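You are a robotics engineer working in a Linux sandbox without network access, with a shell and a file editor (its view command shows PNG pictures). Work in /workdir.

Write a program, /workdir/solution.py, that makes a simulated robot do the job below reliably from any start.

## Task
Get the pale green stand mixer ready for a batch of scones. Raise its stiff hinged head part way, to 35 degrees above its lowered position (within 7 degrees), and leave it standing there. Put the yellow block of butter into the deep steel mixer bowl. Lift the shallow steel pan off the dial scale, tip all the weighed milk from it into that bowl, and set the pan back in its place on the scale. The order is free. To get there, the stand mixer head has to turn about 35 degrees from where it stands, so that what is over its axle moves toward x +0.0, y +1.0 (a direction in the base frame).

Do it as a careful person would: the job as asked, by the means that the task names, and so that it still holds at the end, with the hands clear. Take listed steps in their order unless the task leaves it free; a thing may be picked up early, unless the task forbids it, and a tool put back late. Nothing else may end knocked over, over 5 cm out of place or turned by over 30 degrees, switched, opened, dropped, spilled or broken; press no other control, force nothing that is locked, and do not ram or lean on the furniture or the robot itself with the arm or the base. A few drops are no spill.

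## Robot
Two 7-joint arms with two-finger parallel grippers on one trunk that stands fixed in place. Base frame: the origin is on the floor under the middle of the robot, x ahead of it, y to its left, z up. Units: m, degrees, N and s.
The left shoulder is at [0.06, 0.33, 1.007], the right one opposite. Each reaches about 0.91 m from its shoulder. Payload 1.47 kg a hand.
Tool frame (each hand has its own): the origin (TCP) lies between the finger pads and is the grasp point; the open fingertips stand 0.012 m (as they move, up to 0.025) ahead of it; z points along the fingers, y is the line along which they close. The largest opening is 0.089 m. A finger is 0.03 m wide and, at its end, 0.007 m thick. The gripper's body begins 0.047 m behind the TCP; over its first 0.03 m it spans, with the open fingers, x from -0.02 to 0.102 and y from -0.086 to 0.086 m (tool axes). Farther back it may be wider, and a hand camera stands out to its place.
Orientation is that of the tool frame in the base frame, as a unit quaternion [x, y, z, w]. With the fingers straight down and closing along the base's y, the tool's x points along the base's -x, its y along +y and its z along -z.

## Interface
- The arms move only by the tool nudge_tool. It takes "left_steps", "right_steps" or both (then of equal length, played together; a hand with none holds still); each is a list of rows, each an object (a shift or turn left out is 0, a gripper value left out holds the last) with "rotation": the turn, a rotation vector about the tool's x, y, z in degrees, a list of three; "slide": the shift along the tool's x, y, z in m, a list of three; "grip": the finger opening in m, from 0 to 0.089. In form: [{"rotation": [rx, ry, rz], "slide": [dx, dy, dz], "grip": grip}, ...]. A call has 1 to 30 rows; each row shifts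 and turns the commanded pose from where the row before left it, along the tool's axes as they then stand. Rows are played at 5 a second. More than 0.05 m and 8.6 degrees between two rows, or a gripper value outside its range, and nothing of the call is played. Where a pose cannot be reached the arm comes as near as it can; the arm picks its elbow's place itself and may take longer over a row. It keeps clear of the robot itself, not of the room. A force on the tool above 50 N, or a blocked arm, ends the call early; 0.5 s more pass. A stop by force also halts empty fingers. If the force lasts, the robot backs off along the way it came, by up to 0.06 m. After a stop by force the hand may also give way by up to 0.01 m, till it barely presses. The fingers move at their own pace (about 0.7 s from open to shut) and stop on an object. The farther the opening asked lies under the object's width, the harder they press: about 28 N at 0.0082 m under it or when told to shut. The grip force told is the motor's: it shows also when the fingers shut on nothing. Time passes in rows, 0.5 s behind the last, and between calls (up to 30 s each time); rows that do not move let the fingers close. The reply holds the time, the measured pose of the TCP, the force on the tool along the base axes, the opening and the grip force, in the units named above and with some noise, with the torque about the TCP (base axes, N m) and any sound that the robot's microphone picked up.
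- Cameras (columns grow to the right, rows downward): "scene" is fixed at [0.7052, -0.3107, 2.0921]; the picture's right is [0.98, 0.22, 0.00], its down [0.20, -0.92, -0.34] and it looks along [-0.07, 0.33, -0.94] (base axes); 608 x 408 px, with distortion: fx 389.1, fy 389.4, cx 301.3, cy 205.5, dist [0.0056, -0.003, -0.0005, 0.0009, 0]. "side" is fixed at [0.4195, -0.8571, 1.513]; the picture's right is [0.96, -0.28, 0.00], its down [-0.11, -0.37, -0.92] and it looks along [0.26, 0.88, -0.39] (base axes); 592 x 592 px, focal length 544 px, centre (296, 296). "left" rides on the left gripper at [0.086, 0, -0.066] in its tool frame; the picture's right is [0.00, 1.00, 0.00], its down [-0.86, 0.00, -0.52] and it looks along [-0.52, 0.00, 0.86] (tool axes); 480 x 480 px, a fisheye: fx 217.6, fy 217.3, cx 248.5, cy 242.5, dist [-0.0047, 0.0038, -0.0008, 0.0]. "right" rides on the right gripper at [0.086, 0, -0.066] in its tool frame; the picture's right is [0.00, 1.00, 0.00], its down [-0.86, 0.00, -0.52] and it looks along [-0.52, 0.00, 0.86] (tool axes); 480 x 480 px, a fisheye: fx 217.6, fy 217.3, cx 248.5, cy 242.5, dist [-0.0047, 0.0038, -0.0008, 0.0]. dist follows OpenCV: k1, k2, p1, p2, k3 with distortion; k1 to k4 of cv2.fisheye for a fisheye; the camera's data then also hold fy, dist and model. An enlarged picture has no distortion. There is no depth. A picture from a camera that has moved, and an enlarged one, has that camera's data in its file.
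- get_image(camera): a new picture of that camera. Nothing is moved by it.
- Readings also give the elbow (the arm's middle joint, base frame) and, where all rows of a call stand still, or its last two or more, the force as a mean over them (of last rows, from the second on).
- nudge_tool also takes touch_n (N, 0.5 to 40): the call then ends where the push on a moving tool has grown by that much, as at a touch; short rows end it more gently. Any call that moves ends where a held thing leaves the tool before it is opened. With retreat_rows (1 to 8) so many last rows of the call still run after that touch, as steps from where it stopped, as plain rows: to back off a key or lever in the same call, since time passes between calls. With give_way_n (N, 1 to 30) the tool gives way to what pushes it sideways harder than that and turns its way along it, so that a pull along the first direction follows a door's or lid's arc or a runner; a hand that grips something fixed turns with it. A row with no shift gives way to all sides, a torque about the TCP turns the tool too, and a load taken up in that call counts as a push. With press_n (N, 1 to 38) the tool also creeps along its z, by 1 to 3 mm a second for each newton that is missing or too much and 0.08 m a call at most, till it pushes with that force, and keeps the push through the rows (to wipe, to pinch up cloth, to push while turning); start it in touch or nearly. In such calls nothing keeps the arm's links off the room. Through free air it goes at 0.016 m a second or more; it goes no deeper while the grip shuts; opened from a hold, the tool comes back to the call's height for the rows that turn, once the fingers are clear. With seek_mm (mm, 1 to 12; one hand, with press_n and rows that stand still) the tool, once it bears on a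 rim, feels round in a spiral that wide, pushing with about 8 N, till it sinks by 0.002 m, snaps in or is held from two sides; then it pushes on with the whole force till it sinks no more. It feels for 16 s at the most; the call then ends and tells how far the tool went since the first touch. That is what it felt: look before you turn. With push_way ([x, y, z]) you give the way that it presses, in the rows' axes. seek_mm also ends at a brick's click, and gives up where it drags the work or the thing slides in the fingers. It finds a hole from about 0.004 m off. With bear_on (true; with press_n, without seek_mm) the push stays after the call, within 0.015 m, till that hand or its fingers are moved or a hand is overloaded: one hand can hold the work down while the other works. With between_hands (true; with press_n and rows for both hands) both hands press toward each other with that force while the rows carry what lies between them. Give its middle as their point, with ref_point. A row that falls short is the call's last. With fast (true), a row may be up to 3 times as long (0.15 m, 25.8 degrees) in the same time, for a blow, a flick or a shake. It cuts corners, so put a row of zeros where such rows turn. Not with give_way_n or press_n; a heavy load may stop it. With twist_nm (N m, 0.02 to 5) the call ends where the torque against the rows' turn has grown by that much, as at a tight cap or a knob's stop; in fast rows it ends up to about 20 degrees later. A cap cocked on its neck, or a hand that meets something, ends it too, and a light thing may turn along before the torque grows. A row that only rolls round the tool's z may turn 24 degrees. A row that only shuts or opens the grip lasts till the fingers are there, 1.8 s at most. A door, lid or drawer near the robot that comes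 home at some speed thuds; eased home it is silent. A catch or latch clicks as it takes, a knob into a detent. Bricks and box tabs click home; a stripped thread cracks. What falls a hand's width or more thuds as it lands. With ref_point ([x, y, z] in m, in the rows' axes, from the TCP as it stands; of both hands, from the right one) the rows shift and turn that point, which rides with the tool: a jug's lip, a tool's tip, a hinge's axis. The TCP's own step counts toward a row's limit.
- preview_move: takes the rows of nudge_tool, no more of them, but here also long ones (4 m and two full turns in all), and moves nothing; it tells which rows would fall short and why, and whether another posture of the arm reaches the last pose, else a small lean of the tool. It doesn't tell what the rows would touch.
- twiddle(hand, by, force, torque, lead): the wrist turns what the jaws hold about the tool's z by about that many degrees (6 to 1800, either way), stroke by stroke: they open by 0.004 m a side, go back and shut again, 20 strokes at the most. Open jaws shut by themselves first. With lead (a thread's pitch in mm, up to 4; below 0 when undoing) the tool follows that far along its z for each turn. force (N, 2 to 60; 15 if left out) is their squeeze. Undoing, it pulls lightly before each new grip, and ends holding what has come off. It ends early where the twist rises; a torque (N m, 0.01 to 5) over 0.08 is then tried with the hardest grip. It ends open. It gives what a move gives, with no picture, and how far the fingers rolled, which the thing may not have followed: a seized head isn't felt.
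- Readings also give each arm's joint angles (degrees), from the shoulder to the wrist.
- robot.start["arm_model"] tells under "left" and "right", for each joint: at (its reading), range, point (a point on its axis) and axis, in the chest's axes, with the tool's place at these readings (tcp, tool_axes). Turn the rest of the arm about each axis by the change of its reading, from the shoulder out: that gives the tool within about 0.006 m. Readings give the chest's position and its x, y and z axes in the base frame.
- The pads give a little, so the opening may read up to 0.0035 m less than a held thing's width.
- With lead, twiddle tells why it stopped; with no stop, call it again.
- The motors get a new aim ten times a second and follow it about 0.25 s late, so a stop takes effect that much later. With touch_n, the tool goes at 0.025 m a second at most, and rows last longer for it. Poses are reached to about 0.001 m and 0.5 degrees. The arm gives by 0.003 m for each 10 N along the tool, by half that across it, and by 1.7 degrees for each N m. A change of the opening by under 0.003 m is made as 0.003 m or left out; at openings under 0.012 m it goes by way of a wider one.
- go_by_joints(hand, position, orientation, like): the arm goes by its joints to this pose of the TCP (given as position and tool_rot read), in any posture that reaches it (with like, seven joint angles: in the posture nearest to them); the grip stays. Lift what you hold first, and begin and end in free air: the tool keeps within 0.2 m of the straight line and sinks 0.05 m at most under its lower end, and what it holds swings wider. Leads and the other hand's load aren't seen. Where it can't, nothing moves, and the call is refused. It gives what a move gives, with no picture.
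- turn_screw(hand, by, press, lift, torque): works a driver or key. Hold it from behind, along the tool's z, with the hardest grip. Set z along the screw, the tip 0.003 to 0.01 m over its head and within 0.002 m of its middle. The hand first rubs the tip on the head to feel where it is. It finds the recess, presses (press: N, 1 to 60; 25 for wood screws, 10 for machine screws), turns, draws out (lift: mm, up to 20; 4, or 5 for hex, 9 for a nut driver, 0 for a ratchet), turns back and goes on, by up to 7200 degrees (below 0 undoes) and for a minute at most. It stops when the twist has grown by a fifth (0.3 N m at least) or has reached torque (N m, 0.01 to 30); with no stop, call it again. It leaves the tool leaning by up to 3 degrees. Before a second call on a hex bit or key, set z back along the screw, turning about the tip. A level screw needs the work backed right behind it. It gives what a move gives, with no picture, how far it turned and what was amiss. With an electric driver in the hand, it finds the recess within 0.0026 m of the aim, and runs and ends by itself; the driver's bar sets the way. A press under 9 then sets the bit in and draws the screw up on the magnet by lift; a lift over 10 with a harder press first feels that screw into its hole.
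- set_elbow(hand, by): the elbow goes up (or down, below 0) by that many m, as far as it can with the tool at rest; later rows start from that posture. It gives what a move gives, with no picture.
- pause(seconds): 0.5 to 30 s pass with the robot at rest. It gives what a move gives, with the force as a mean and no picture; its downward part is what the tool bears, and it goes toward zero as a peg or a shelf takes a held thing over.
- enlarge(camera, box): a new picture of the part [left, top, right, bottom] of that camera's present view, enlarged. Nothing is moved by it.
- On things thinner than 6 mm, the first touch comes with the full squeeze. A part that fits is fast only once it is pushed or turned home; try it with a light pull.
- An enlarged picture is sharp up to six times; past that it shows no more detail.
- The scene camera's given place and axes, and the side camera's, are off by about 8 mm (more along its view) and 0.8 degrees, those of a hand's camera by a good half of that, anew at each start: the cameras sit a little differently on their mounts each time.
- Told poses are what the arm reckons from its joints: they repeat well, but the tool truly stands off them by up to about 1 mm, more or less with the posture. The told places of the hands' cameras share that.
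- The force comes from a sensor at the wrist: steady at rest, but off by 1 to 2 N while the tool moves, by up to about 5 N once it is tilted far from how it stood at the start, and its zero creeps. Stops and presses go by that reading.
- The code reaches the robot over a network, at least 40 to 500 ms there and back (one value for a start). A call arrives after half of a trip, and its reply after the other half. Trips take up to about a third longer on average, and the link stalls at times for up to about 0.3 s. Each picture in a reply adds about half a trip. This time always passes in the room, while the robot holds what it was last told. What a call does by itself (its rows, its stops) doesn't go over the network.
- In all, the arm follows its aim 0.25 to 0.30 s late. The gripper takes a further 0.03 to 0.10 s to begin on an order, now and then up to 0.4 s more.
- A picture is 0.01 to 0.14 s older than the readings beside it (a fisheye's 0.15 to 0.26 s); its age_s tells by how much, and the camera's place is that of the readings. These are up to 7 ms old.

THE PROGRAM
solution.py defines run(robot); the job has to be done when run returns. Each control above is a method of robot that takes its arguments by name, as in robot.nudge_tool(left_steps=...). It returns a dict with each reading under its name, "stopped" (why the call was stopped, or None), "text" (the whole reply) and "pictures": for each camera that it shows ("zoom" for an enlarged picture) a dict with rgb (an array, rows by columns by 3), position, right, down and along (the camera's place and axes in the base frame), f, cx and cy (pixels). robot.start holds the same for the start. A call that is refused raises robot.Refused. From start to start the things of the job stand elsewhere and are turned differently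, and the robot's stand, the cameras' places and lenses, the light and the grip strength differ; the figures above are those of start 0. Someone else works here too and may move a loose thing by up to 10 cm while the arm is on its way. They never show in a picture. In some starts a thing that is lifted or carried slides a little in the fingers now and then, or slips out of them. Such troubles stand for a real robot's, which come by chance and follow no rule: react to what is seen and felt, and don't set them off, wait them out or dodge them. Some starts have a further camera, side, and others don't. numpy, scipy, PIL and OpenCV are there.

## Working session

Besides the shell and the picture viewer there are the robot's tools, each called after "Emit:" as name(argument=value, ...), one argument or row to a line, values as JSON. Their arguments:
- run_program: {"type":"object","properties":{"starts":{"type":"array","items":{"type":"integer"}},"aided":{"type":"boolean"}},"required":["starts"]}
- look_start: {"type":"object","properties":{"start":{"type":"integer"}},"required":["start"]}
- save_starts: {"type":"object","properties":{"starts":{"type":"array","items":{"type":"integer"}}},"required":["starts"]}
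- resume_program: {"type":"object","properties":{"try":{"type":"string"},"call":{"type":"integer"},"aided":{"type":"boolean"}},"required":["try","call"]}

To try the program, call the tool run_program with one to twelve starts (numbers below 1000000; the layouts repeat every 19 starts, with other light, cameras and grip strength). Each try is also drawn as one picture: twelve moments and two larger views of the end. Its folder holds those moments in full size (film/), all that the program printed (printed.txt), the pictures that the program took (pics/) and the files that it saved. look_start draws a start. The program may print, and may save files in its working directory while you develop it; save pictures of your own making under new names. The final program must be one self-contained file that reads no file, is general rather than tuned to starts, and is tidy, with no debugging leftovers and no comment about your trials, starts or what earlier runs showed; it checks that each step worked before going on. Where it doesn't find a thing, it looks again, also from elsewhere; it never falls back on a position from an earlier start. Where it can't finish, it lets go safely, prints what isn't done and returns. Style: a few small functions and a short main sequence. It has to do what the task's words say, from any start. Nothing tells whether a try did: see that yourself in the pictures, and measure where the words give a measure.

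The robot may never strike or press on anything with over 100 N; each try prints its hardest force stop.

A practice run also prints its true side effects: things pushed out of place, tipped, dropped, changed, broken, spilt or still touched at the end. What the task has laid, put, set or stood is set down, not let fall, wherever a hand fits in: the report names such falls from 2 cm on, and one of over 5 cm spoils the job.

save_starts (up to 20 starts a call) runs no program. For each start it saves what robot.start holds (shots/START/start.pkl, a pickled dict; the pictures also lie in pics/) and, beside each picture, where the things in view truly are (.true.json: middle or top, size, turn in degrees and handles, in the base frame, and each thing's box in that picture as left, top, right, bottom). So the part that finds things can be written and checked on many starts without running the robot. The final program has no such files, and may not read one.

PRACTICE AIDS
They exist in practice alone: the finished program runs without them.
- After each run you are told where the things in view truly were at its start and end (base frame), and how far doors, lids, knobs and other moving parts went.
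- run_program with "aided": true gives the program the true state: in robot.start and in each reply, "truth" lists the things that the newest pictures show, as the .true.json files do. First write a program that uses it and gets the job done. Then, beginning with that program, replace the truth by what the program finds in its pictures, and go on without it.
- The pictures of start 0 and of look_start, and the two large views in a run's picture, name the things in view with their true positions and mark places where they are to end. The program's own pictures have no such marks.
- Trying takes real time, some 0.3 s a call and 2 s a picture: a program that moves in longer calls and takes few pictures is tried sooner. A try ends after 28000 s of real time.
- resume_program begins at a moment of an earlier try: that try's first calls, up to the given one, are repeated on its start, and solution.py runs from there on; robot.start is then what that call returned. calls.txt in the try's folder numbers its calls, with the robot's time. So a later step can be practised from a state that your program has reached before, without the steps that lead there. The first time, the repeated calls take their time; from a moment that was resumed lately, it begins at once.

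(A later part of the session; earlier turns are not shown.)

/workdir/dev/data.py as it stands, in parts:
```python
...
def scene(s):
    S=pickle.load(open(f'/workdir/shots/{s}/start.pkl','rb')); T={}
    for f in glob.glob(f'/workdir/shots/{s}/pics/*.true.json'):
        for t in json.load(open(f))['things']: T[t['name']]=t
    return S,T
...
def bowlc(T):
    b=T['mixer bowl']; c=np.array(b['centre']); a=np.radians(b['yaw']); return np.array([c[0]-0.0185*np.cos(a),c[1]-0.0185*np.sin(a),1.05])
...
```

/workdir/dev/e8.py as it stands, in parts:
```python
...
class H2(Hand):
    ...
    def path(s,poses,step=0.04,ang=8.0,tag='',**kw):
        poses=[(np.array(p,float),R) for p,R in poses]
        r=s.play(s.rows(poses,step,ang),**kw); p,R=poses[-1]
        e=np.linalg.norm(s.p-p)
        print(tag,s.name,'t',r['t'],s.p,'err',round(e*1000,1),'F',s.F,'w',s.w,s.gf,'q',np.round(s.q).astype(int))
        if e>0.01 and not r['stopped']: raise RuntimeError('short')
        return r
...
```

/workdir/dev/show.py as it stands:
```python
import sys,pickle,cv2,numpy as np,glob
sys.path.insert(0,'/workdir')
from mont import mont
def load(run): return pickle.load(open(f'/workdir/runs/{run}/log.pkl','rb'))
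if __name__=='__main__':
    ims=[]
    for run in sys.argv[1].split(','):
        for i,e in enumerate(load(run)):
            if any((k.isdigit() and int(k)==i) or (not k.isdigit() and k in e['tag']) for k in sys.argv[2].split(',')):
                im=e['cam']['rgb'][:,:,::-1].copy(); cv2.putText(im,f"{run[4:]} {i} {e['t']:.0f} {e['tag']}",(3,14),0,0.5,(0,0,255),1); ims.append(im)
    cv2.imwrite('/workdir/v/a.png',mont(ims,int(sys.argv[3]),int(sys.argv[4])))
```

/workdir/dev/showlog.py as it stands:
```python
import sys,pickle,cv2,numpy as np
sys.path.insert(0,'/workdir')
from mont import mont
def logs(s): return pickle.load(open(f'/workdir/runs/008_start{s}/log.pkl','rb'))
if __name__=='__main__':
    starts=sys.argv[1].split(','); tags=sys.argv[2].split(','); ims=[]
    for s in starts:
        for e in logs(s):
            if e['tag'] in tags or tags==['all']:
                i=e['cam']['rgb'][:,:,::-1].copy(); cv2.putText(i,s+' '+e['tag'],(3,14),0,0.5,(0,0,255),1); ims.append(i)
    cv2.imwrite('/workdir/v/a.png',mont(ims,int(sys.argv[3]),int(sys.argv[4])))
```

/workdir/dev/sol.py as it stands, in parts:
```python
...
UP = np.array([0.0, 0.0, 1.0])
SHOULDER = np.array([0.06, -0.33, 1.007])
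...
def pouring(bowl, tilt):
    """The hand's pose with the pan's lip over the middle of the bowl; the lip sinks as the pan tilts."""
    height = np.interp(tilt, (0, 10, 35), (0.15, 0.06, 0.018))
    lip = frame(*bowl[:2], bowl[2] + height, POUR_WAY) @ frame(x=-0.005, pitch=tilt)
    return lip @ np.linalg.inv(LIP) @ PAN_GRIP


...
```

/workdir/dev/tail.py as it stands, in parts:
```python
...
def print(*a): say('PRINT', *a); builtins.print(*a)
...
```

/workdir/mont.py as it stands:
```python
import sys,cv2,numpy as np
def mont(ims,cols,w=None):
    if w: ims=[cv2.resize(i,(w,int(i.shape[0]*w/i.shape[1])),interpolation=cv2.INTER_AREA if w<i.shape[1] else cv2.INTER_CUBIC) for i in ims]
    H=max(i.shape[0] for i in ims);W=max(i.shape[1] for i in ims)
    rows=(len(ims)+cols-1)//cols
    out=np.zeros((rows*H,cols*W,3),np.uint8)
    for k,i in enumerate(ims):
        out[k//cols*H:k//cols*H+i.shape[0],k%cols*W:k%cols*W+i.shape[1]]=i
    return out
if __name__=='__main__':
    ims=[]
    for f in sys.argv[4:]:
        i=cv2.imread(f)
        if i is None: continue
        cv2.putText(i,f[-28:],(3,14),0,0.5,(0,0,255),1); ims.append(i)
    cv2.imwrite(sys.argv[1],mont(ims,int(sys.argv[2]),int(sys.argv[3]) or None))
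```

Emit:
run_program(
  starts=[1,113,115,123,117],
  aided=true,
)

```text
start 1: the program ran to its end; ended at 285 s after 134 calls; force stops 0; side effects: none; picture: runs/036_start1/film.png
truly, at the start (base frame, m): stand mixer head middle [0.544, 0.28, 1.186], turned to -0.0 degrees (shut 0.0, open 50.0); butter middle [0.717, -0.385, 0.918], turned -159.0 degrees; mixer bowl middle [0.505, -0.087, 0.975], turned 179.0 degrees; scale pan middle [0.872, -0.088, 1.147], turned -180.0 degrees; stand mixer speed dial middle [0.617, 0.355, 1.189], turned to 0.0 degrees (shut 0.0, open 120.0); stand mixer beater middle [0.545, 0.2, 1.032], turned to 0.0 degrees (shut 0.0, open 180.0); stand mixer middle [0.545, 0.27, 1.013], turned 0.0 degrees
truly, at the end (base frame, m): stand mixer head middle [0.544, 0.28, 1.186], turned to -0.0 degrees (shut 0.0, open 50.0); butter middle [0.717, -0.385, 0.918], turned -159.0 degrees; mixer bowl middle [0.505, -0.087, 0.975], turned 179.0 degrees; scale pan middle [0.87, -0.086, 1.147], turned -180.0 degrees; dial scale cradle middle [0.872, -0.088, 1.12], slid to -0.0 (shut -0.002, open 0.016); dial scale needle middle [0.791, -0.007, 1.007], turned to -0.0 degrees (shut -60.0, open 380.0); dial scale middle [0.851, -0.067, 0.998], turned -135.0 degrees; stand mixer speed dial middle [0.617, 0.355, 1.189], turned to 0.0 degrees (shut 0.0, open 120.0); stand mixer beater middle [0.545, 0.2, 1.032], turned to 0.0 degrees (shut 0.0, open 180.0); stand mixer middle [0.545, 0.27, 1.013], turned 0.0 degrees; egg middle [0.78, 0.174, 0.995], turned 139.0 degrees; egg middle [0.816, 0.17, 0.965], turned -173.0 degrees; egg middle [0.763, 0.202, 0.966], turned -166.0 degrees; egg middle [0.841, 0.203, 0.988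], turned -17.0 degrees; egg middle [0.876, 0.179, 0.965], turned -143.0 degrees; egg middle [0.81, 0.23, 0.966], turned -129.0 degrees
truly, parts that move: stand mixer head turns from 0 (shut) to 50 (open) degrees: -0 at the start, -0 to -0 on the way, -0 at the end; stand mixer speed dial turns from 0 (shut) to 120 (open) degrees: 0 at the start, 0 to 0 on the way, 0 at the end; stand mixer beater turns from 0 (shut) to 180 (open) degrees: 0 at the start, 0 to 0 on the way, 0 at the end; dial scale cradle slides from -2 (shut) to 16 (open) mm: 0.4 at the start, -0.7 to 1.2 on the way, -0 at the end; dial scale needle turns from -60 (shut) to 380 (open) degrees: 9 at the start, -16 to 29.9 on the way, -0 at the end

start 113: the program ran to its end; ended at 293 s after 130 calls; force stops 0; side effects: none; picture: runs/036_start113/film.png
truly, at the start (base frame, m): stand mixer head middle [0.544, 0.33, 1.186], turned to -0.0 degrees (shut 0.0, open 50.0); butter middle [0.519, -0.215, 0.918], turned 149.0 degrees; mixer bowl middle [0.501, -0.005, 0.975], turned 85.0 degrees; scale pan middle [0.872, -0.038, 1.147], turned -180.0 degrees; stand mixer speed dial middle [0.617, 0.405, 1.189], turned to 0.0 degrees (shut 0.0, open 120.0); stand mixer beater middle [0.545, 0.25, 1.032], turned to 0.0 degrees (shut 0.0, open 180.0); stand mixer middle [0.545, 0.32, 1.013], turned 0.0 degrees
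truly, at the end (base frame, m): stand mixer head middle [0.544, 0.33, 1.186], turned to -0.0 degrees (shut 0.0, open 50.0); butter middle [0.519, -0.215, 0.918], turned 149.0 degrees; mixer bowl middle [0.501, -0.005, 0.975], turned 85.0 degrees; scale pan middle [0.869, -0.038, 1.147], turned 180.0 degrees; dial scale cradle middle [0.872, -0.038, 1.12], slid to -0.0 (shut -0.002, open 0.016); dial scale needle middle [0.791, 0.043, 1.007], turned to -0.0 degrees (shut -60.0, open 380.0); dial scale middle [0.851, -0.017, 0.998], turned -135.0 degrees; stand mixer speed dial middle [0.617, 0.405, 1.189], turned to 0.0 degrees (shut 0.0, open 120.0); stand mixer beater middle [0.545, 0.25, 1.032], turned to 0.0 degrees (shut 0.0, open 180.0); stand mixer middle [0.545, 0.32, 1.013], turned 0.0 degrees; egg middle [0.78, 0.224, 0.995], turned 139.0 degrees; egg middle [0.816, 0.22, 0.965], turned -173.0 degrees; egg middle [0.763, 0.252, 0.966], turned -166.0 degrees; egg middle [0.841, 0.253, 0.988], turned -17.0 degrees; egg middle [0.876, 0.229, 0.965], turned -143.0 degrees; egg middle [0.81, 0.28, 0.966], turned -129.0 degrees
truly, parts that move: stand mixer head turns from 0 (shut) to 50 (open) degrees: -0 at the start, -0 to -0 on the way, -0 at the end; stand mixer speed dial turns from 0 (shut) to 120 (open) degrees: 0 at the start, 0 to 0 on the way, 0 at the end; stand mixer beater turns from 0 (shut) to 180 (open) degrees: 0 at the start, 0 to 0 on the way, 0 at the end; dial scale cradle slides from -2 (shut) to 16 (open) mm: 0.4 at the start, -0.7 to 1.2 on the way, -0 at the end; dial scale needle turns from -60 (shut) to 380 (open) degrees: 9 at the start, -16 to 27.8 on the way, -0 at the end

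start 115: the program ran to its end; ended at 262 s after 122 calls; force stops 0; side effects: none; picture: runs/036_start115/film.png
truly, at the start (base frame, m): stand mixer head middle [0.544, 0.28, 1.186], turned to -0.0 degrees (shut 0.0, open 50.0); butter middle [0.717, -0.385, 0.918], turned -159.0 degrees; mixer bowl middle [0.505, -0.087, 0.975], turned 179.0 degrees; scale pan middle [0.872, -0.088, 1.147], turned -180.0 degrees; stand mixer speed dial middle [0.617, 0.355, 1.189], turned to 0.0 degrees (shut 0.0, open 120.0); stand mixer beater middle [0.545, 0.2, 1.032], turned to 0.0 degrees (shut 0.0, open 180.0); stand mixer middle [0.545, 0.27, 1.013], turned 0.0 degrees
truly, at the end (base frame, m): stand mixer head middle [0.544, 0.28, 1.186], turned to -0.0 degrees (shut 0.0, open 50.0); butter middle [0.717, -0.385, 0.918], turned -159.0 degrees; mixer bowl middle [0.505, -0.087, 0.975], turned 180.0 degrees; scale pan middle [0.871, -0.088, 1.147], turned -180.0 degrees; dial scale cradle middle [0.872, -0.088, 1.12], slid to 0.0 (shut -0.002, open 0.016); dial scale needle middle [0.791, -0.007, 1.007], turned to 0.0 degrees (shut -60.0, open 380.0); dial scale middle [0.851, -0.067, 0.998], turned -135.0 degrees; stand mixer speed dial middle [0.617, 0.355, 1.189], turned to 0.0 degrees (shut 0.0, open 120.0); stand mixer beater middle [0.545, 0.2, 1.032], turned to 0.0 degrees (shut 0.0, open 180.0); stand mixer middle [0.545, 0.27, 1.013], turned 0.0 degrees; egg middle [0.78, 0.174, 0.995], turned 139.0 degrees; egg middle [0.816, 0.17, 0.965], turned -173.0 degrees; egg middle [0.763, 0.202, 0.966], turned -166.0 degrees; egg middle [0.841, 0.203, 0.988], turned -17.0 degrees; egg middle [0.876, 0.179, 0.965], turned -143.0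 degrees; egg middle [0.81, 0.23, 0.966], turned -129.0 degrees
truly, parts that move: stand mixer head turns from 0 (shut) to 50 (open) degrees: -0 at the start, -0 to -0 on the way, -0 at the end; stand mixer speed dial turns from 0 (shut) to 120 (open) degrees: 0 at the start, 0 to 0 on the way, 0 at the end; stand mixer beater turns from 0 (shut) to 180 (open) degrees: 0 at the start, 0 to 0 on the way, 0 at the end; dial scale cradle slides from -2 (shut) to 16 (open) mm: 0.4 at the start, -0.7 to 1.2 on the way, 0 at the end; dial scale needle turns from -60 (shut) to 380 (open) degrees: 9 at the start, -16 to 29 on the way, 0 at the end

start 123: the program ran to its end; ended at 274 s after 137 calls; force stops 0; side effects: none; picture: runs/036_start123/film.png
truly, at the start (base frame, m): stand mixer head middle [0.544, 0.33, 1.186], turned to -0.0 degrees (shut 0.0, open 50.0); butter middle [0.571, -0.317, 0.918], turned 83.0 degrees; mixer bowl middle [0.539, -0.064, 0.975], turned -46.0 degrees; scale pan middle [0.872, -0.038, 1.147], turned -180.0 degrees; stand mixer speed dial middle [0.617, 0.405, 1.189], turned to 0.0 degrees (shut 0.0, open 120.0); stand mixer beater middle [0.545, 0.25, 1.032], turned to 0.0 degrees (shut 0.0, open 180.0); stand mixer middle [0.545, 0.32, 1.013], turned 0.0 degrees
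truly, at the end (base frame, m): stand mixer head middle [0.544, 0.33, 1.186], turned to -0.0 degrees (shut 0.0, open 50.0); butter middle [0.571, -0.317, 0.918], turned 83.0 degrees; mixer bowl middle [0.539, -0.064, 0.975], turned -46.0 degrees; scale pan middle [0.869, -0.039, 1.147], turned 179.0 degrees; dial scale cradle middle [0.872, -0.038, 1.12], slid to 0.0 (shut -0.002, open 0.016); dial scale needle middle [0.791, 0.043, 1.007], turned to 0.0 degrees (shut -60.0, open 380.0); dial scale middle [0.851, -0.017, 0.998], turned -135.0 degrees; stand mixer speed dial middle [0.617, 0.405, 1.189], turned to 0.0 degrees (shut 0.0, open 120.0); stand mixer beater middle [0.545, 0.25, 1.032], turned to 0.0 degrees (shut 0.0, open 180.0); stand mixer middle [0.545, 0.32, 1.013], turned 0.0 degrees; egg middle [0.78, 0.224, 0.995], turned 139.0 degrees; egg middle [0.816, 0.22, 0.965], turned -173.0 degrees; egg middle [0.763, 0.252, 0.966], turned -166.0 degrees; egg middle [0.841, 0.253, 0.988], turned -17.0 degrees; egg middle [0.876, 0.229, 0.965], turned -143.0 degrees; egg middle [0.81, 0.28, 0.966], turned -129.0 degrees
truly, parts that move: stand mixer head turns from 0 (shut) to 50 (open) degrees: -0 at the start, -0 to -0 on the way, -0 at the end; stand mixer speed dial turns from 0 (shut) to 120 (open) degrees: 0 at the start, 0 to 0 on the way, 0 at the end; stand mixer beater turns from 0 (shut) to 180 (open) degrees: 0 at the start, 0 to 0 on the way, 0 at the end; dial scale cradle slides from -2 (shut) to 16 (open) mm: 0.4 at the start, -0.7 to 1 on the way, 0 at the end; dial scale needle turns from -60 (shut) to 380 (open) degrees: 9 at the start, -16 to 23 on the way, 0 at the end

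start 117: the program ran to its end; ended at 290 s after 134 calls; force stops 0; side effects: none; picture: runs/036_start117/film.png
truly, at the start (base frame, m): stand mixer head middle [0.544, 0.38, 1.186], turned to -0.0 degrees (shut 0.0, open 50.0); butter middle [0.639, -0.271, 0.918], turned -6.0 degrees; mixer bowl middle [0.537, 0.043, 0.975], turned 173.0 degrees; scale pan middle [0.872, 0.012, 1.147], turned -180.0 degrees; stand mixer beater middle [0.545, 0.3, 1.032], turned to 0.0 degrees (shut 0.0, open 180.0); stand mixer speed dial middle [0.617, 0.455, 1.189], turned to 0.0 degrees (shut 0.0, open 120.0); stand mixer middle [0.545, 0.37, 1.013], turned 0.0 degrees
truly, at the end (base frame, m): stand mixer head middle [0.544, 0.38, 1.186], turned to -0.0 degrees (shut 0.0, open 50.0); butter middle [0.639, -0.271, 0.918], turned -6.0 degrees; mixer bowl middle [0.537, 0.043, 0.975], turned 173.0 degrees; scale pan middle [0.87, 0.011, 1.147], turned -179.0 degrees; dial scale cradle middle [0.872, 0.012, 1.12], slid to -0.0 (shut -0.002, open 0.016); dial scale needle middle [0.791, 0.093, 1.007], turned to -0.0 degrees (shut -60.0, open 380.0); dial scale middle [0.851, 0.033, 0.998], turned -135.0 degrees; stand mixer beater middle [0.545, 0.3, 1.032], turned to 0.0 degrees (shut 0.0, open 180.0); stand mixer speed dial middle [0.617, 0.455, 1.189], turned to 0.0 degrees (shut 0.0, open 120.0); stand mixer middle [0.545, 0.37, 1.013], turned 0.0 degrees; egg middle [0.78, 0.274, 0.995], turned 139.0 degrees; egg middle [0.816, 0.27, 0.965], turned -173.0 degrees; egg middle [0.763, 0.302, 0.966], turned -166.0 degrees; egg middle [0.841, 0.303, 0.988], turned -17.0 degrees; egg middle [0.876, 0.279, 0.965], turned -143.0 degrees;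 egg middle [0.81, 0.33, 0.966], turned -129.0 degrees
truly, parts that move: stand mixer head turns from 0 (shut) to 50 (open) degrees: -0 at the start, -0 to -0 on the way, -0 at the end; stand mixer beater turns from 0 (shut) to 180 (open) degrees: 0 at the start, 0 to 0 on the way, 0 at the end; stand mixer speed dial turns from 0 (shut) to 120 (open) degrees: 0 at the start, 0 to 0 on the way, 0 at the end; dial scale cradle slides from -2 (shut) to 16 (open) mm: 0.4 at the start, -0.7 to 1.2 on the way, -0 at the end; dial scale needle turns from -60 (shut) to 380 (open) degrees: 9 at the start, -16 to 28.5 on the way, -0 at the end
```

```bash
cd /workdir; for d in runs/036_*; do echo == $d; grep -E "EXP|TROUBLE|SHORT|sound|Trace" $d/out.txt | cut -c1-100; done
```

```text
== runs/036_start1
  48.5 EXP play<take_pan [ 0. 57. 93.] 2 w 5.3 [-0.18, 0.39, -0.1]
  56.5 EXP play<home_in<tip_pan [ 0. 57. 92.] 1 w 5.3 [-0.24, 0.37, -0.04]
  61.8 EXP play<tip_pan [ 0. 58. 92.] 11 w 5.3 [-0.3, 0.36, -0.04]
  68.7 EXP play<tip_pan [ 1. 59. 91.] 69 w 5.3 [-0.1, 0.28, -0.12]
  77.1 EXP play<tip_pan [-0. 58. 91.] 1 w 5.3 [-0.18, 0.22, -0.06]
  82.9 EXP play [ 1. 56. 93.] 1 w 5.3 [-0.12, 0.28, -0.09]
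  85.7 EXP weights 3.3 2.0
  87.6 EXP play<leave_pan<return_ [ 1. 57. 92.] 1 w 5.3 [-0.12, 0.29, -0.06]
  97.6 EXP needle 0.0 [0.87, -0.089, 1.147]
 142.0 EXP play<take_pan [ 1. 58. 93.] 1 w 5.3 [-0.1, 0.28, -0.05]
 150.1 EXP play<home_in<tip_pan [ 1. 59. 93.] 1 w 5.3 [-0.16, 0.23, -0.05]
 155.4 EXP play<tip_pan [ 1. 58. 93.] 11 w 5.3 [-0.18, 0.23, -0.03]
 162.2 EXP play<tip_pan [ 1. 60. 93.] 69 w 5.3 [-0.1, 0.26, -0.11]
 170.7 EXP play<tip_pan [ 1. 59. 93.] 1 w 5.3 [-0.14, 0.22, -0.02]
 176.5 EXP play [ 1. 58. 93.] 0 w 5.3 [-0.12, 0.28, -0.08]
 179.3 EXP weights 2.1 1.9
 181.2 EXP play<leave_pan<return_ [ 0. 57. 93.] 0 w 5.3 [-0.11, 0.3, -0.05]
 191.2 EXP needle 0.0 [0.871, -0.087, 1.147]
 235.5 EXP play<take_pan [ 1. 57. 92.] 2 w 5.3 [-0.09, 0.26, -0.03]
 243.5 EXP play<home_in<tip_pan [ 2. 58. 93.] 1 w 5.3 [-0.17, 0.24, -0.03]
 248.9 EXP play<tip_pan [ 1. 58. 91.] 10 w 5.3 [-0.13, 0.25, 0.0]
 255.7 EXP play<tip_pan [ 3. 59. 93.] 68 w 5.3 [-0.07, 0.2, -0.07]
 264.1 EXP play<tip_pan [ 2. 58. 92.] 1 w 5.3 [-0.15, 0.22, -0.02]
 270.0 EXP play [ 2. 57. 92.] 1 w 5.3 [-0.1, 0.26, -0.05]
 272.7 EXP weights 2.2 1.9
 274.6 EXP play<leave_pan<return_ [ 2. 57. 93.] 1 w 5.3 [-0.09, 0.24, -0.05]
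 284.7 EXP needle -0.0 [0.87, -0.086, 1.147]
== runs/036_start113
  52.4 EXP play<take_pan [-1. 57. 90.] 2 w 5.6 [-0.08, 0.29, 0.01]
  61.2 EXP play<home_in<tip_pan [-1. 58. 91.] 1 w 5.6 [-0.18, 0.25, 0.0]
  67.2 EXP play<tip_pan [-1. 58. 91.] 10 w 5.6 [-0.27, 0.26, -0.04]
  74.4 EXP play<tip_pan [-1. 58. 90.] 69 w 5.6 [-0.04, 0.13, 0.06]
  83.3 EXP play<tip_pan [-1. 58. 90.] 1 w 5.6 [-0.12, 0.17, 0.0]
  89.8 EXP play [-2. 58. 91.] 1 w 5.6 [-0.07, 0.13, -0.02]
  92.9 EXP weights 3.7 2.5
  94.9 EXP play<leave_pan<return_ [-2. 57. 90.] 1 w 5.6 [-0.06, 0.12, -0.01]
 106.0 EXP needle -0.0 [0.871, -0.04, 1.147]
 141.5 EXP play<take_pan [ 0. 57. 90.] 2 w 5.6 [-0.07, 0.17, -0.02]
 150.1 EXP play<home_in<tip_pan [ 0. 58. 90.] 1 w 5.6 [-0.18, 0.14, -0.09]
 154.3 EXP play<home_in<tip_pan [-0. 58. 90.] 2 w 5.6 [-0.14, 0.12, -0.05]
 160.4 EXP play<tip_pan [-0. 58. 90.] 10 w 5.6 [-0.16, 0.13, -0.05]
 167.6 EXP play<tip_pan [ 0. 58. 89.] 69 w 5.6 [-0.07, 0.06, 0.05]
 176.6 EXP play<tip_pan [-0. 58. 90.] 1 w 5.6 [-0.17, 0.14, -0.09]
 183.0 EXP play [-0. 58. 90.] 1 w 5.6 [-0.1, 0.15, -0.03]
 186.1 EXP weights 2.5 2.3
 188.1 EXP play<leave_pan<return_ [-0. 58. 90.] 1 w 5.6 [-0.08, 0.14, 0.0]
 199.2 EXP needle -0.0 [0.87, -0.038, 1.147]
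 234.2 EXP play<take_pan [-1. 57. 90.] 2 w 5.6 [-0.07, 0.12, -0.03]
 242.7 EXP play<home_in<tip_pan [-1. 57. 90.] 1 w 5.6 [-0.12, 0.12, -0.05]
 247.2 EXP play<home_in<tip_pan [-1. 58. 90.] 1 w 5.6 [-0.14, 0.09, -0.07]
 253.3 EXP play<tip_pan [-1. 57. 90.] 11 w 5.6 [-0.15, 0.09, -0.08]
 260.5 EXP play<tip_pan [-1. 58. 90.] 69 w 5.6 [-0.03, 0.05, 0.11]
 269.4 EXP play<tip_pan [-2. 57. 90.] 1 w 5.6 [-0.12, 0.1, -0.03]
 275.8 EXP play [ 0. 57. 90.] 1 w 5.6 [-0.09, 0.14, -0.06]
 278.9 EXP weights 2.7 2.6
 281.0 EXP play<leave_pan<return_ [-1. 58. 90.] 1 w 5.6 [-0.04, 0.09, 0.0]
 292.1 EXP needle -0.0 [0.869, -0.038, 1.147]
== runs/036_start115
  48.9 EXP play<take_pan [-1. 57. 90.] 2 w 5.6 [-0.08, 0.32, -0.02]
  57.0 EXP play<home_in<tip_pan [-1. 57. 91.] 1 w 5.6 [-0.21, 0.31, -0.04]
  62.5 EXP play<tip_pan [-1. 57. 90.] 11 w 5.6 [-0.25, 0.32, 0.0]
  69.3 EXP play<tip_pan [-1. 58. 91.] 69 w 5.6 [-0.06, 0.15, -0.02]
  77.8 EXP play<tip_pan [-1. 57. 90.] 1 w 5.6 [-0.1, 0.17, -0.01]
  83.6 EXP play [-1. 58. 90.] 1 w 5.6 [-0.07, 0.23, -0.04]
  86.4 EXP weights 3.7 2.2
  88.3 EXP play<leave_pan<return_ [-0. 58. 90.] 1 w 5.6 [-0.03, 0.19, 0.01]
  98.2 EXP needle 0.0 [0.869, -0.091, 1.147]
 130.8 EXP play<take_pan [-0. 58. 90.] 2 w 5.6 [-0.04, 0.18, 0.0]
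 138.9 EXP play<home_in<tip_pan [-1. 58. 90.] 1 w 5.6 [-0.1, 0.15, -0.01]
 144.3 EXP play<tip_pan [ 0. 58. 90.] 11 w 5.6 [-0.09, 0.16, 0.0]
 151.1 EXP play<tip_pan [-0. 58. 90.] 69 w 5.6 [-0.02, 0.14, 0.03]
 159.6 EXP play<tip_pan [ 0. 58. 90.] 1 w 5.6 [-0.1, 0.16, -0.03]
 165.4 EXP play [ 1. 57. 90.] 1 w 5.6 [-0.07, 0.22, -0.03]
 168.2 EXP weights 2.4 2.4
 170.1 EXP play<leave_pan<return_ [ 0. 58. 91.] 1 w 5.6 [-0.06, 0.24, -0.01]
 180.2 EXP needle -0.0 [0.87, -0.089, 1.147]
 212.8 EXP play<take_pan [ 1. 58. 92.] 1 w 5.3 [-0.06, 0.17, -0.03]
 220.9 EXP play<home_in<tip_pan [ 0. 59. 92.] 0 w 5.3 [-0.11, 0.16, -0.04]
 226.3 EXP play<tip_pan [ 0. 58. 92.] 10 w 5.3 [-0.1, 0.09, -0.03]
 233.1 EXP play<tip_pan [ 1. 59. 91.] 68 w 5.3 [-0.05, 0.13, 0.01]
 241.6 EXP play<tip_pan [ 1. 58. 91.] 0 w 5.3 [-0.1, 0.14, -0.03]
 247.4 EXP play [ 1. 59. 91.] 1 w 5.3 [-0.06, 0.18, -0.01]
 250.2 EXP weights 2.4 2.3
 252.1 EXP play<leave_pan<return_ [ 0. 59. 91.] 1 w 5.3 [-0.06, 0.21, -0.01]
 262.1 EXP needle 0.0 [0.871, -0.088, 1.147]
== runs/036_start117
  52.5 EXP play<take_pan [-0. 59. 89.] 2 w 5.5 [-0.06, 0.38, 0.02]
  60.6 EXP play<home_in<tip_pan [-1. 59. 90.] 1 w 5.5 [-0.19, 0.34, 0.0]
  64.9 EXP play<home_in<tip_pan [-2. 58. 90.] 1 w 5.5 [-0.16, 0.29, 0.01]
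  70.9 EXP play<tip_pan [-2. 59. 90.] 11 w 5.5 [-0.21, 0.33, 0.02]
  78.0 EXP play<tip_pan [-2. 58. 89.] 69 w 5.5 [0.02, 0.21, 0.02]
  86.8 EXP play<tip_pan [ 3. 58. 89.] 1 w 5.5 [-0.08, 0.16, 0.0]
  92.6 EXP play [ 3. 59. 89.] 1 w 5.5 [-0.02, 0.2, 0.03]
  95.6 EXP weights 3.3 2.2
  97.6 EXP play<leave_pan<return_ [ 3. 60. 89.] 1 w 5.5 [-0.02, 0.2, 0.02]
 108.3 EXP needle -0.0 [0.871, 0.014, 1.147]
 143.0 EXP play<take_pan [-1. 59. 88.] 3 w 6.1 [0.0, 0.16, 0.02]
 151.1 EXP play<home_in<tip_pan [-3. 59. 89.] 1 w 5.5 [-0.09, 0.22, 0.03]
 155.3 EXP play<home_in<tip_pan [-3. 58. 89.] 1 w 5.5 [-0.07, 0.18, 0.02]
 161.2 EXP play<tip_pan [-3. 60. 90.] 11 w 5.5 [-0.07, 0.18, 0.01]
 168.4 EXP play<tip_pan [ 1. 58. 89.] 68 w 5.5 [0.03, 0.15, 0.06]
 177.2 EXP play<tip_pan [ 1. 59. 89.] 1 w 5.5 [-0.08, 0.15, 0.01]
 182.9 EXP play [ 1. 59. 89.] 1 w 5.5 [-0.03, 0.2, 0.02]
 186.0 EXP weights 2.4 2.1
 188.0 EXP play<leave_pan<return_ [ 1. 59. 89.] 1 w 5.5 [-0.03, 0.18, 0.01]
 198.7 EXP needle 0.0 [0.871, 0.014, 1.147]
 233.4 EXP play<take_pan [-2. 59. 89.] 3 w 6.1 [0.0, 0.18, 0.04]
 241.4 EXP play<home_in<tip_pan [-2. 58. 88.] 1 w 6.1 [-0.09, 0.18, -0.03]
 245.5 EXP play<home_in<tip_pan [-1. 58. 89.] 1 w 6.1 [-0.06, 0.18, 0.03]
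 251.4 EXP play<tip_pan [-1. 58. 89.] 10 w 6.1 [-0.09, 0.18, -0.01]
 258.5 EXP play<tip_pan [-2. 57. 88.] 68 w 6.1 [0.03, 0.15, 0.06]
 267.4 EXP play<tip_pan [-2. 58. 89.] 1 w 6.1 [-0.07, 0.13, -0.02]
 273.1 EXP play [-2. 59. 88.] 2 w 6.1 [0.01, 0.18, 0.04]
 276.2 EXP weights 2.2 2.0
 278.1 EXP play<leave_pan<return_ [-2. 58. 89.] 2 w 6.1 [-0.03, 0.16, -0.02]
 289.1 EXP needle -0.0 [0.87, 0.011, 1.147]
== runs/036_start123
  52.1 EXP play<take_pan [-1. 60. 94.] 0 w 5.7 [-0.07, 0.42, 0.02]
  59.9 EXP play<home_in<tip_pan [-0. 61. 93.] 0 w 5.7 [-0.21, 0.37, 0.02]
  63.4 EXP play<home_in<tip_pan [ 0. 60. 93.] 0 w 5.7 [-0.22, 0.41, 0.01]
  68.8 EXP play<tip_pan [ 0. 60. 94.] 10 w 5.7 [-0.24, 0.38, 0.03]
  75.6 EXP play<tip_pan [ 2. 61. 94.] 68 w 5.3 [0.01, 0.23, 0.01]
  84.0 EXP play<tip_pan [ 0. 61. 93.] 1 w 5.3 [-0.14, 0.26, 0.01]
  89.8 EXP play [-1. 61. 94.] 1 w 5.3 [-0.07, 0.27, -0.02]
  92.6 EXP weights 3.0 2.1
  94.5 EXP play<leave_pan<return_ [-1. 61. 93.] 1 w 5.3 [-0.06, 0.27, 0.0]
 104.2 EXP needle 0.0 [0.873, -0.036, 1.147]
 136.5 EXP play<take_pan [-3. 57. 92.] 2 w 5.7 [-0.06, 0.26, -0.01]
 144.5 EXP play<home_in<tip_pan [-3. 58. 91.] 1 w 5.7 [-0.13, 0.25, 0.0]
 148.0 EXP play<home_in<tip_pan [-3. 58. 90.] 1 w 5.7 [-0.13, 0.24, 0.0]
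 153.3 EXP play<tip_pan [-3. 57. 90.] 10 w 5.7 [-0.12, 0.25, 0.01]
 160.2 EXP play<tip_pan [-1. 58. 91.] 69 w 5.7 [-0.01, 0.21, 0.0]
 168.6 EXP play<tip_pan [-3. 58. 90.] 1 w 5.7 [-0.13, 0.23, 0.01]
 174.4 EXP play [-3. 57. 91.] 1 w 5.7 [-0.05, 0.25, 0.02]
 177.2 EXP weights 2.2 2.1
 179.0 EXP play<leave_pan<return_ [-3. 57. 92.] 1 w 5.7 [-0.03, 0.21, 0.02]
 188.9 EXP needle -0.0 [0.87, -0.041, 1.147]
 221.3 EXP play<take_pan [-1. 57. 91.] 2 w 5.7 [-0.05, 0.28, 0.0]
 229.1 EXP play<home_in<tip_pan [-1. 58. 91.] 1 w 5.7 [-0.13, 0.27, 0.02]
 232.6 EXP play<home_in<tip_pan [-1. 57. 90.] 1 w 5.7 [-0.13, 0.25, 0.0]
 238.0 EXP play<tip_pan [-1. 58. 90.] 11 w 5.7 [-0.11, 0.27, 0.03]
 244.8 EXP play<tip_pan [ 1. 58. 91.] 68 w 5.7 [0.0, 0.25, -0.02]
 253.2 EXP play<tip_pan [-1. 57. 91.] 1 w 5.7 [-0.12, 0.26, 0.03]
 259.0 EXP play [-2. 57. 92.] 1 w 5.7 [-0.05, 0.27, 0.0]
 261.8 EXP weights 2.1 2.1
 263.6 EXP play<leave_pan<return_ [-2. 58. 91.] 1 w 5.7 [-0.05, 0.28, 0.02]
 273.6 EXP needle 0.0 [0.869, -0.039, 1.147]
```

```bash
cd /workdir; for d in runs/036_*; do echo "${d#runs/}: "; for k in pan bowl; do grep -h "SEE.* $k " $d/out.txt | grep -v "SEE \S*locate" | sed -E 's/.*err \[(.*) +0\. *\] score (.*)/(\1 \2)/' | tr -s ' ' | tr '\n' ' '; echo; done; done; grep -h "tip_pan" runs/036_start117/out.txt | grep " q " | head -8 | cut -c1-200; python3 dev/show.py 036_start117,036_start123 3,4,5,6,7,8,9,10,11,12,13,14 6 300
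```

```text
036_start1: 
(-5. -0.7 2.2 0.51) (-0.7 0.3 1. 0.58) (-4.3 -0.1 1.4 0.53) (-0.7 -0.5 1.4 0.52) (-0.9 -0.5 1.5 0.54) (-1. 0. 1.1 0.57) (-2.4 -2. 2.1 0.57) (-0.9 -1.1 1.7 0.55) (-1.1 -0.1 1.7 0.57) (-1.3 -0.9 2.1 0.54) (-0.7 0.1 1.3 0.54) 
(-1.7 2.3 0. 0.64) (-3.1 0.1 0. 0.54) (-2.6 0.3 0. 0.57) 
036_start113: 
(-0.8 2. 0.5 0.46) (0.3 1.2 0. 0.52) (-3.2 -0.9 2.6 0.48) ( 1. 1. -0.6 0.52) ( 0.3 1.8 -0.1 0.38) (-0.8 -0.7 2.3 0.35) (0.4 1.5 0.2 0.41) (0.9 1.8 0.4 0.41) (2.4 0.5 0.3 0.40) ( 0.8 1.7 -0.2 0.42) ( 1.7 0.8 -0.3 0.40) 
(-0.4 1.2 0. 0.60) ( 0.9 -0.1 0. 0.53) (0.1 0.3 0. 0.59) (1.1 0.4 0. 0.53) (0.6 0.2 0. 0.58) 
036_start115: 
(-2.7 -0.1 0.3 0.57) ( 0.6 -0.2 -1.1 0.56) (-2.8 0.2 0.1 0.53) ( 0.6 0.5 -0.8 0.55) ( 1.4 0.5 -0.9 0.50) (-1.4 0.9 0.7 0.52) ( 1.4 0.8 -0.4 0.50) ( 1.2 -0.3 -0.6 0.50) ( 0.4 0.8 -0.5 0.48) (-0.8 -1. -0.2 0.49) (-0.9 -1.2 -0.2 0.48) 
(0.4 3.4 0. 0.64) (-0.9 1.6 0. 0.59) (-0.9 1.2 0. 0.60) 
036_start117: 
(-0.3 2.3 -3.9 0.53) ( 1.6 1.2 -2.8 0.50) (-2.8 -0.2 -1.7 0.49) ( 1.2 1. -2.7 0.53) ( 1.1 1.1 -2.6 0.40) ( 2.5 1.6 -3.9 0.39) ( 1.6 1. -2.6 0.41) ( 0.8 1. -2.4 0.44) ( 2.2 1.5 -3.1 0.40) ( 1.9 1. -2.3 0.39) ( 0.8 -1.5 -2. 0.42) 
(0.1 2.6 0. 0.60) (0.4 2.2 0. 0.55) (-2. 0.8 0. 0.60) (-1.5 0.6 0. 0.61) (-2.2 0.8 0. 0.60) (-1.9 0.8 0. 0.60) 
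036_start123: 
(-3.5 0.9 2.7 0.45) (-1.5 3.7 1.5 0.43) (-1. 2. 0.1 0.44) (-5.4 -1.3 4.6 0.42) (-4.3 0.1 3.1 0.46) (-1. 2.2 -0. 0.39) (-1.3 1.3 3.7 0.36) (-0.9 2.3 0.2 0.39) (-3.6 -0.4 2.7 0.35) (-1.5 -0.1 4.3 0.42) (-0.6 2. 0.3 0.38) (0.4 2.4 0.4 0.38) 
(1.5 2. 0. 0.59) (-0.4 2. 0. 0.60) (-0.2 0.6 0. 0.58) (-0.3 0.7 0. 0.59) (-0.7 0.7 0. 0.58) (0.1 0.3 0. 0.58) 
  60.6    play<play<home_in<tip_pan 21  at [0.5177, -0.1359, 1.3015] F [0.0, -0.1, -3.2] w 0.0055 27.3 q [50, -31, -22, 118, -13, 33, -88]   
  64.9    play<play<home_in<tip_pan 7  at [0.4977, -0.1233, 1.3037] F [-0.3, -0.3, -3.4] w 0.0055 27.0 q [49, -33, -18, 120, -14, 34, -84]   
  70.9    play<play<tip_pan 15  at [0.4479, -0.155, 1.1189] F [-0.1, -0.3, -3.3] w 0.0055 27.6 q [37, -44, -13, 153, -26, 19, -80]   
  78.0    play<play<tip_pan 30  at [0.4562, -0.0532, 1.244] F [0.1, -0.3, -2.1] w 0.0055 26.8 q [34, -7, 21, 94, -47, 87, -93]   
  86.8    play<play<tip_pan 20  at [0.449, -0.1535, 1.1734] F [-0.5, -0.3, -2.2] w 0.0055 27.4 q [42, -48, -18, 149, -21, 20, -81]   
 151.1    play<play<home_in<tip_pan 21  at [0.5136, -0.1374, 1.303] F [-0.1, -0.4, -2.0] w 0.0055 27.3 q [39, -30, -13, 118, -2, 33, -96]   
 155.3    play<play<home_in<tip_pan 7  at [0.4965, -0.1245, 1.3035] F [-0.2, -0.3, -2.2] w 0.0055 27.1 q [37, -32, -10, 120, -3, 34, -92]   
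 161.2    play<play<tip_pan 15  at [0.4462, -0.1567, 1.1185] F [-0.1, -0.3, -2.3] w 0.0055 27.4 q [30, -44, -6, 154, -13, 18, -91]   
```

View /workdir/v/a.png

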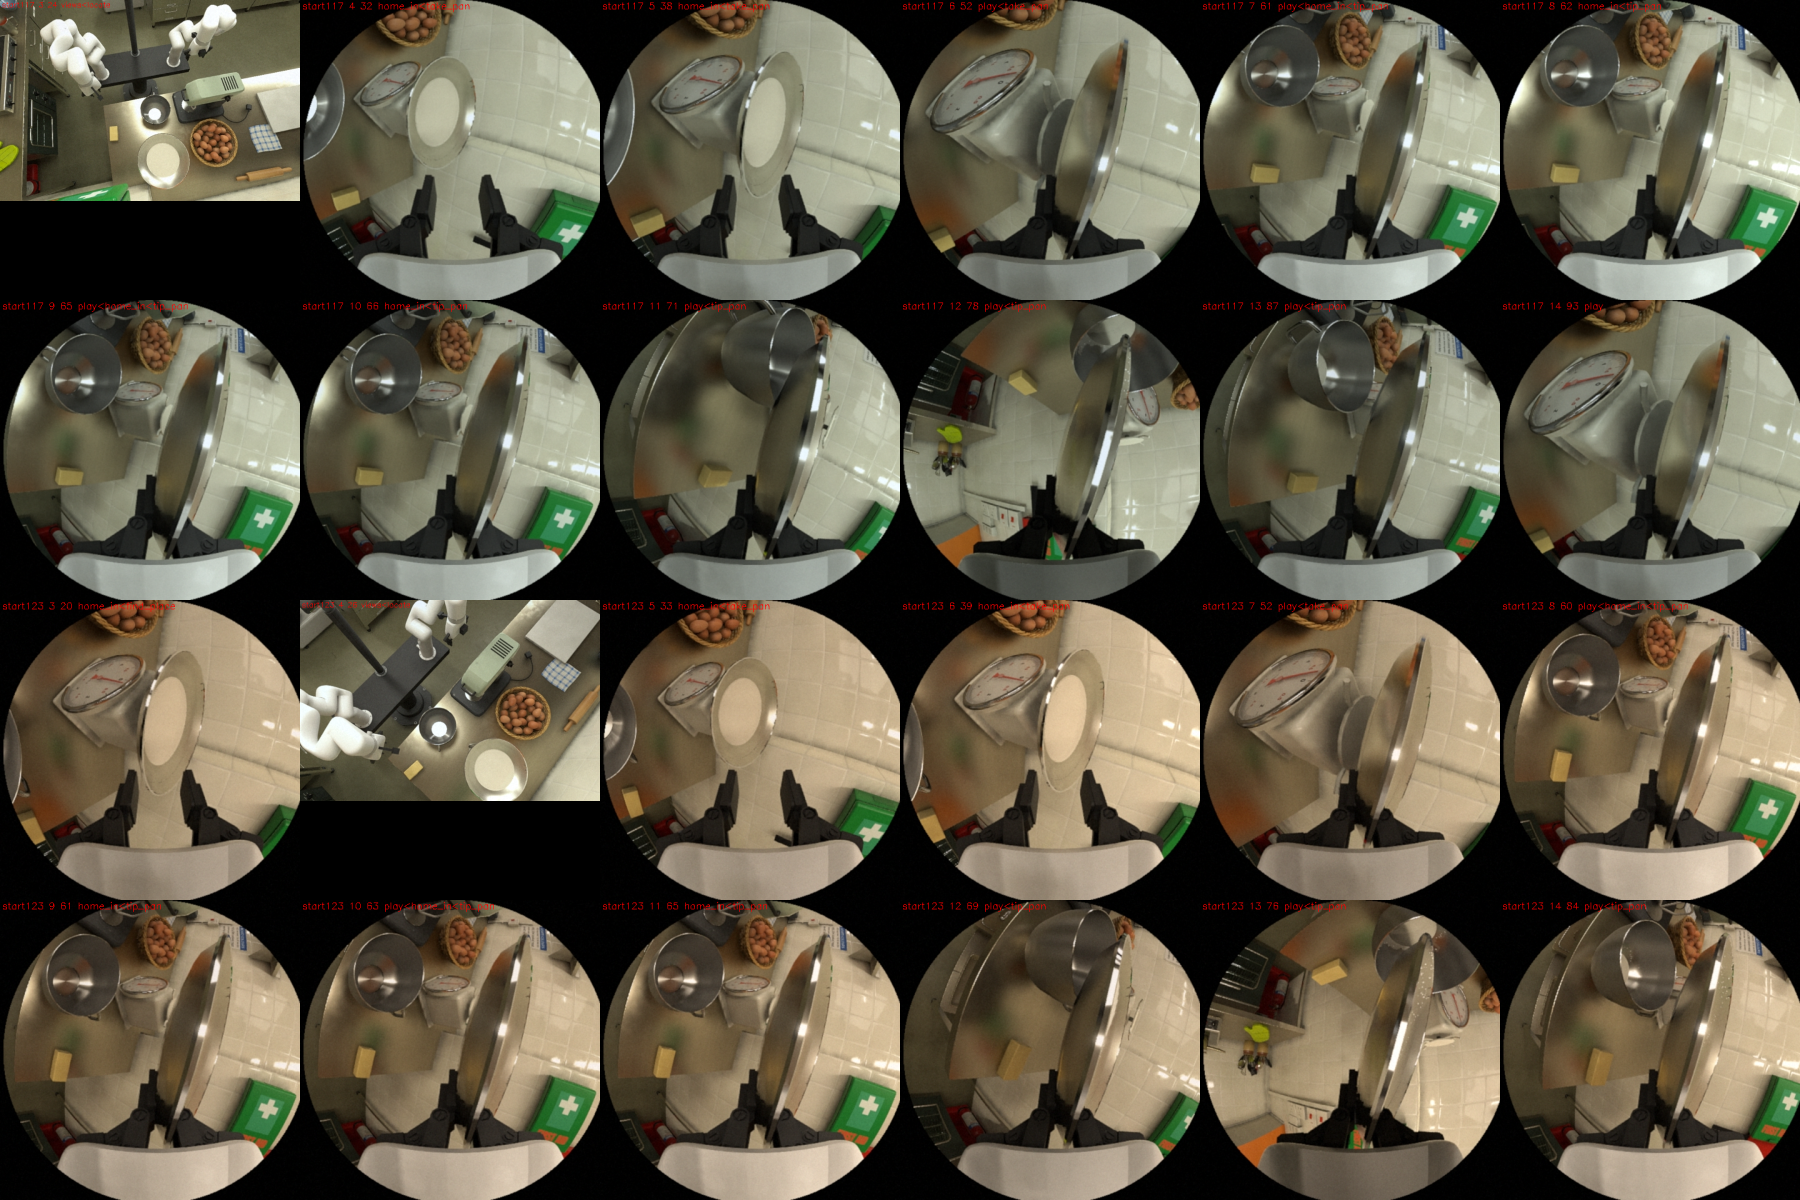

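```bash
cd /workdir; grep -h "tip_pan 1[0-9] " runs/036_*/out.txt | grep " q " | cut -c1-170; python3 - <<'P'
import sys; sys.path.insert(0,'dev')
from data import *
np.set_printoptions(precision=3)
S,T=scene(0)
for j in S['arm_model']['right']['joints'] if 'joints' in S['arm_model']['right'] else S['arm_model']['right'].items(): print(j)
seen={}
for d in glob.glob('shots/*'):
    s=int(os.path.basename(d))
    if s%19 in seen: continue
    S,T=scene(s); seen[s%19]=1
    if 'mixer bowl' not in T or 'butter' not in T: print(s,'missing'); del seen[s%19]; continue
    b=np.r_[bowlc(T),0,0,0]; out=[]
    for tilt in (0,10,20,35,68):
        P=pouring(b,tilt); w=(np.linalg.inv(P)@[*SHOULDER,1])[:3]+0.247*UP; out.append(np.hypot(w[2],np.hypot(*w[:2])-0.076)); out.append(np.linalg.norm(w))
    bu=np.array(T['butter']['centre'])
    print(s%19,b[:2],'butter',bu[:2],T['butter']['yaw'],'dist %.3f'%np.linalg.norm(bu[:2]-b[:2]),'wrist',np.array(out[2:4]), T['scale pan']['centre'][1])
P
```

```text
  61.8    play<play<tip_pan 15  at [0.4142, -0.2836, 1.1188] F [0.2, 0.6, -3.2] w 0.0053 27.3 q [29, -66, -24, 160, -16, 32, -107]   
 155.4    play<play<tip_pan 15  at [0.4135, -0.2858, 1.1189] F [0.3, 0.6, -2.0] w 0.0053 26.1 q [28, -66, -24, 160, -15, 32, -109]   
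 248.9    play<play<tip_pan 15  at [0.4141, -0.2856, 1.1188] F [0.2, 0.2, -1.9] w 0.0053 26.9 q [27, -66, -24, 160, -14, 31, -110]   
  67.2    play<play<tip_pan 15  at [0.3914, -0.2203, 1.119] F [-0.6, 0.3, -3.5] w 0.0056 27.5 q [36, -67, -18, 162, -25, 32, -89]   
 160.4    play<play<tip_pan 15  at [0.3923, -0.2206, 1.1184] F [-0.7, 0.4, -2.3] w 0.0056 27.2 q [32, -66, -15, 162, -20, 31, -93]   
 253.3    play<play<tip_pan 15  at [0.3932, -0.2215, 1.1183] F [-1.0, 0.5, -2.5] w 0.0056 27.8 q [30, -66, -13, 162, -15, 30, -97]   
  62.5    play<play<tip_pan 15  at [0.4162, -0.2819, 1.1184] F [0.0, 0.1, -3.4] w 0.0056 27.4 q [30, -65, -25, 160, -18, 32, -106]   
 144.3    play<play<tip_pan 15  at [0.4155, -0.2843, 1.1183] F [-0.3, -0.1, -2.3] w 0.0056 27.5 q [33, -67, -28, 159, -24, 33, -102]   
 226.3    play<play<tip_pan 15  at [0.4153, -0.2851, 1.119] F [-0.6, 0.2, -2.6] w 0.0053 27.4 q [37, -69, -31, 158, -32, 35, -97]   
  70.9    play<play<tip_pan 15  at [0.4479, -0.155, 1.1189] F [-0.1, -0.3, -3.3] w 0.0055 27.6 q [37, -44, -13, 153, -26, 19, -80]   
 161.2    play<play<tip_pan 15  at [0.4462, -0.1567, 1.1185] F [-0.1, -0.3, -2.3] w 0.0055 27.4 q [30, -44, -6, 154, -13, 18, -91]   
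 251.4    play<play<tip_pan 15  at [0.4466, -0.158, 1.1189] F [-0.4, -0.2, -2.0] w 0.0061 27.6 q [23, -44, 1, 155, 3, 17, -103]   
  68.8    play<play<tip_pan 15  at [0.4182, -0.2474, 1.1186] F [0.0, -0.2, -3.2] w 0.0057 27.0 q [34, -63, -23, 159, -23, 30, -97]   
 153.3    play<play<tip_pan 15  at [0.419, -0.2491, 1.1189] F [-0.1, 0.1, -2.0] w 0.0057 27.7 q [32, -62, -21, 160, -19, 28, -100]   
 238.0    play<play<tip_pan 15  at [0.4187, -0.2484, 1.1184] F [0.2, -0.1, -1.9] w 0.0057 27.4 q [30, -62, -20, 160, -17, 28, -101]   
('at', [60.4, -40.19, -28.48, 99.13, -19.99, 116.01, -151.2])
('range', [[-175.0, 175.0], [-116.0, 118.0], [-175.0, 175.0], [-3.0, 181.0], [-175.0, 175.0], [-95.0, 178.0], [-175.0, 175.0]])
('point', [[0.06, -0.33, 0.0], [0.06, -0.33, 0.0], [-0.0334, -0.4944, 0.2238], [0.0058, -0.4761, 0.2536], [0.2603, -0.3665, 0.4693], [0.2603, -0.3665, 0.4693], [0.3269, -0.3298, 0.3724]])
('axis', [[0.0, 0.0, 1.0], [-0.8695, 0.4939, 0.0], [-0.3187, -0.5611, 0.7639], [-0.5843, 0.7509, 0.3077], [0.7874, 0.4329, 0.4389], [-0.482, 0.8762, 0.0006], [0.0001, 0.0007, -1.0]])
('slides', [False, False, False, False, False, False, False])
('tcp', [0.3269, -0.3297, 0.2226])
('tool_axes', [[-1.0, -0.0003, -0.0001], [-0.0003, 1.0, 0.0007], [0.0001, 0.0007, -1.0]])
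3 [0.555 0.041] butter [ 0.639 -0.271] -6.0 dist 0.323 wrist [0.271 0.347] 0.012
18 [ 0.499 -0.023] butter [ 0.519 -0.215] 149.0 dist 0.193 wrist [0.229 0.304] -0.038
7 [ 0.516 -0.016] butter [ 0.445 -0.27 ] 70.0 dist 0.264 wrist [0.238 0.313] 0.012
12 [ 0.553 -0.054] butter [ 0.559 -0.328] 72.0 dist 0.274 wrist [0.257 0.333] -0.088
16 [ 0.554 -0.092] butter [ 0.467 -0.291] -34.0 dist 0.217 wrist [0.261 0.336] -0.038
1 [ 0.523 -0.087] butter [ 0.717 -0.385] -159.0 dist 0.355 wrist [0.242 0.318] -0.088
4 [ 0.506 -0.014] butter [ 0.722 -0.304] 39.0 dist 0.362 wrist [0.233 0.308] -0.038
14 [ 0.483 -0.063] butter [ 0.456 -0.321] -115.0 dist 0.259 wrist [0.221 0.295] -0.038
8 [ 0.523 -0.154] butter [ 0.718 -0.283] -101.0 dist 0.234 wrist [0.258 0.332] -0.088
5 [ 0.582 -0.079] butter [ 0.492 -0.323] 10.0 dist 0.260 wrist [0.277 0.353] -0.038
17 [0.528 0.024] butter [ 0.496 -0.195] -161.0 dist 0.221 wrist [0.251 0.327] 0.012
0 [0.546 0.028] butter [ 0.726 -0.314] 32.0 dist 0.386 wrist [0.262 0.338] -0.038
6 [ 0.544 -0.07 ] butter [ 0.661 -0.29 ] 147.0 dist 0.249 wrist [0.252 0.328] -0.038
2 [ 0.505 -0.049] butter [ 0.596 -0.333] -16.0 dist 0.298 wrist [0.231 0.306] -0.038
9 [ 0.526 -0.051] butter [ 0.571 -0.317] 83.0 dist 0.270 wrist [0.241 0.317] -0.038
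10 [ 0.535 -0.048] butter [ 0.58  -0.283] -138.0 dist 0.239 wrist [0.246 0.322] -0.038
11 [0.538 0.081] butter [ 0.356 -0.104] -78.0 dist 0.260 wrist [0.274 0.35 ] -0.148
13 [ 0.557 -0.063] butter [ 0.454 -0.29 ] -150.0 dist 0.249 wrist [0.26  0.336] -0.038
15 [ 0.523 -0.068] butter [ 0.516 -0.324] -132.0 dist 0.256 wrist [0.24  0.316] -0.088
```

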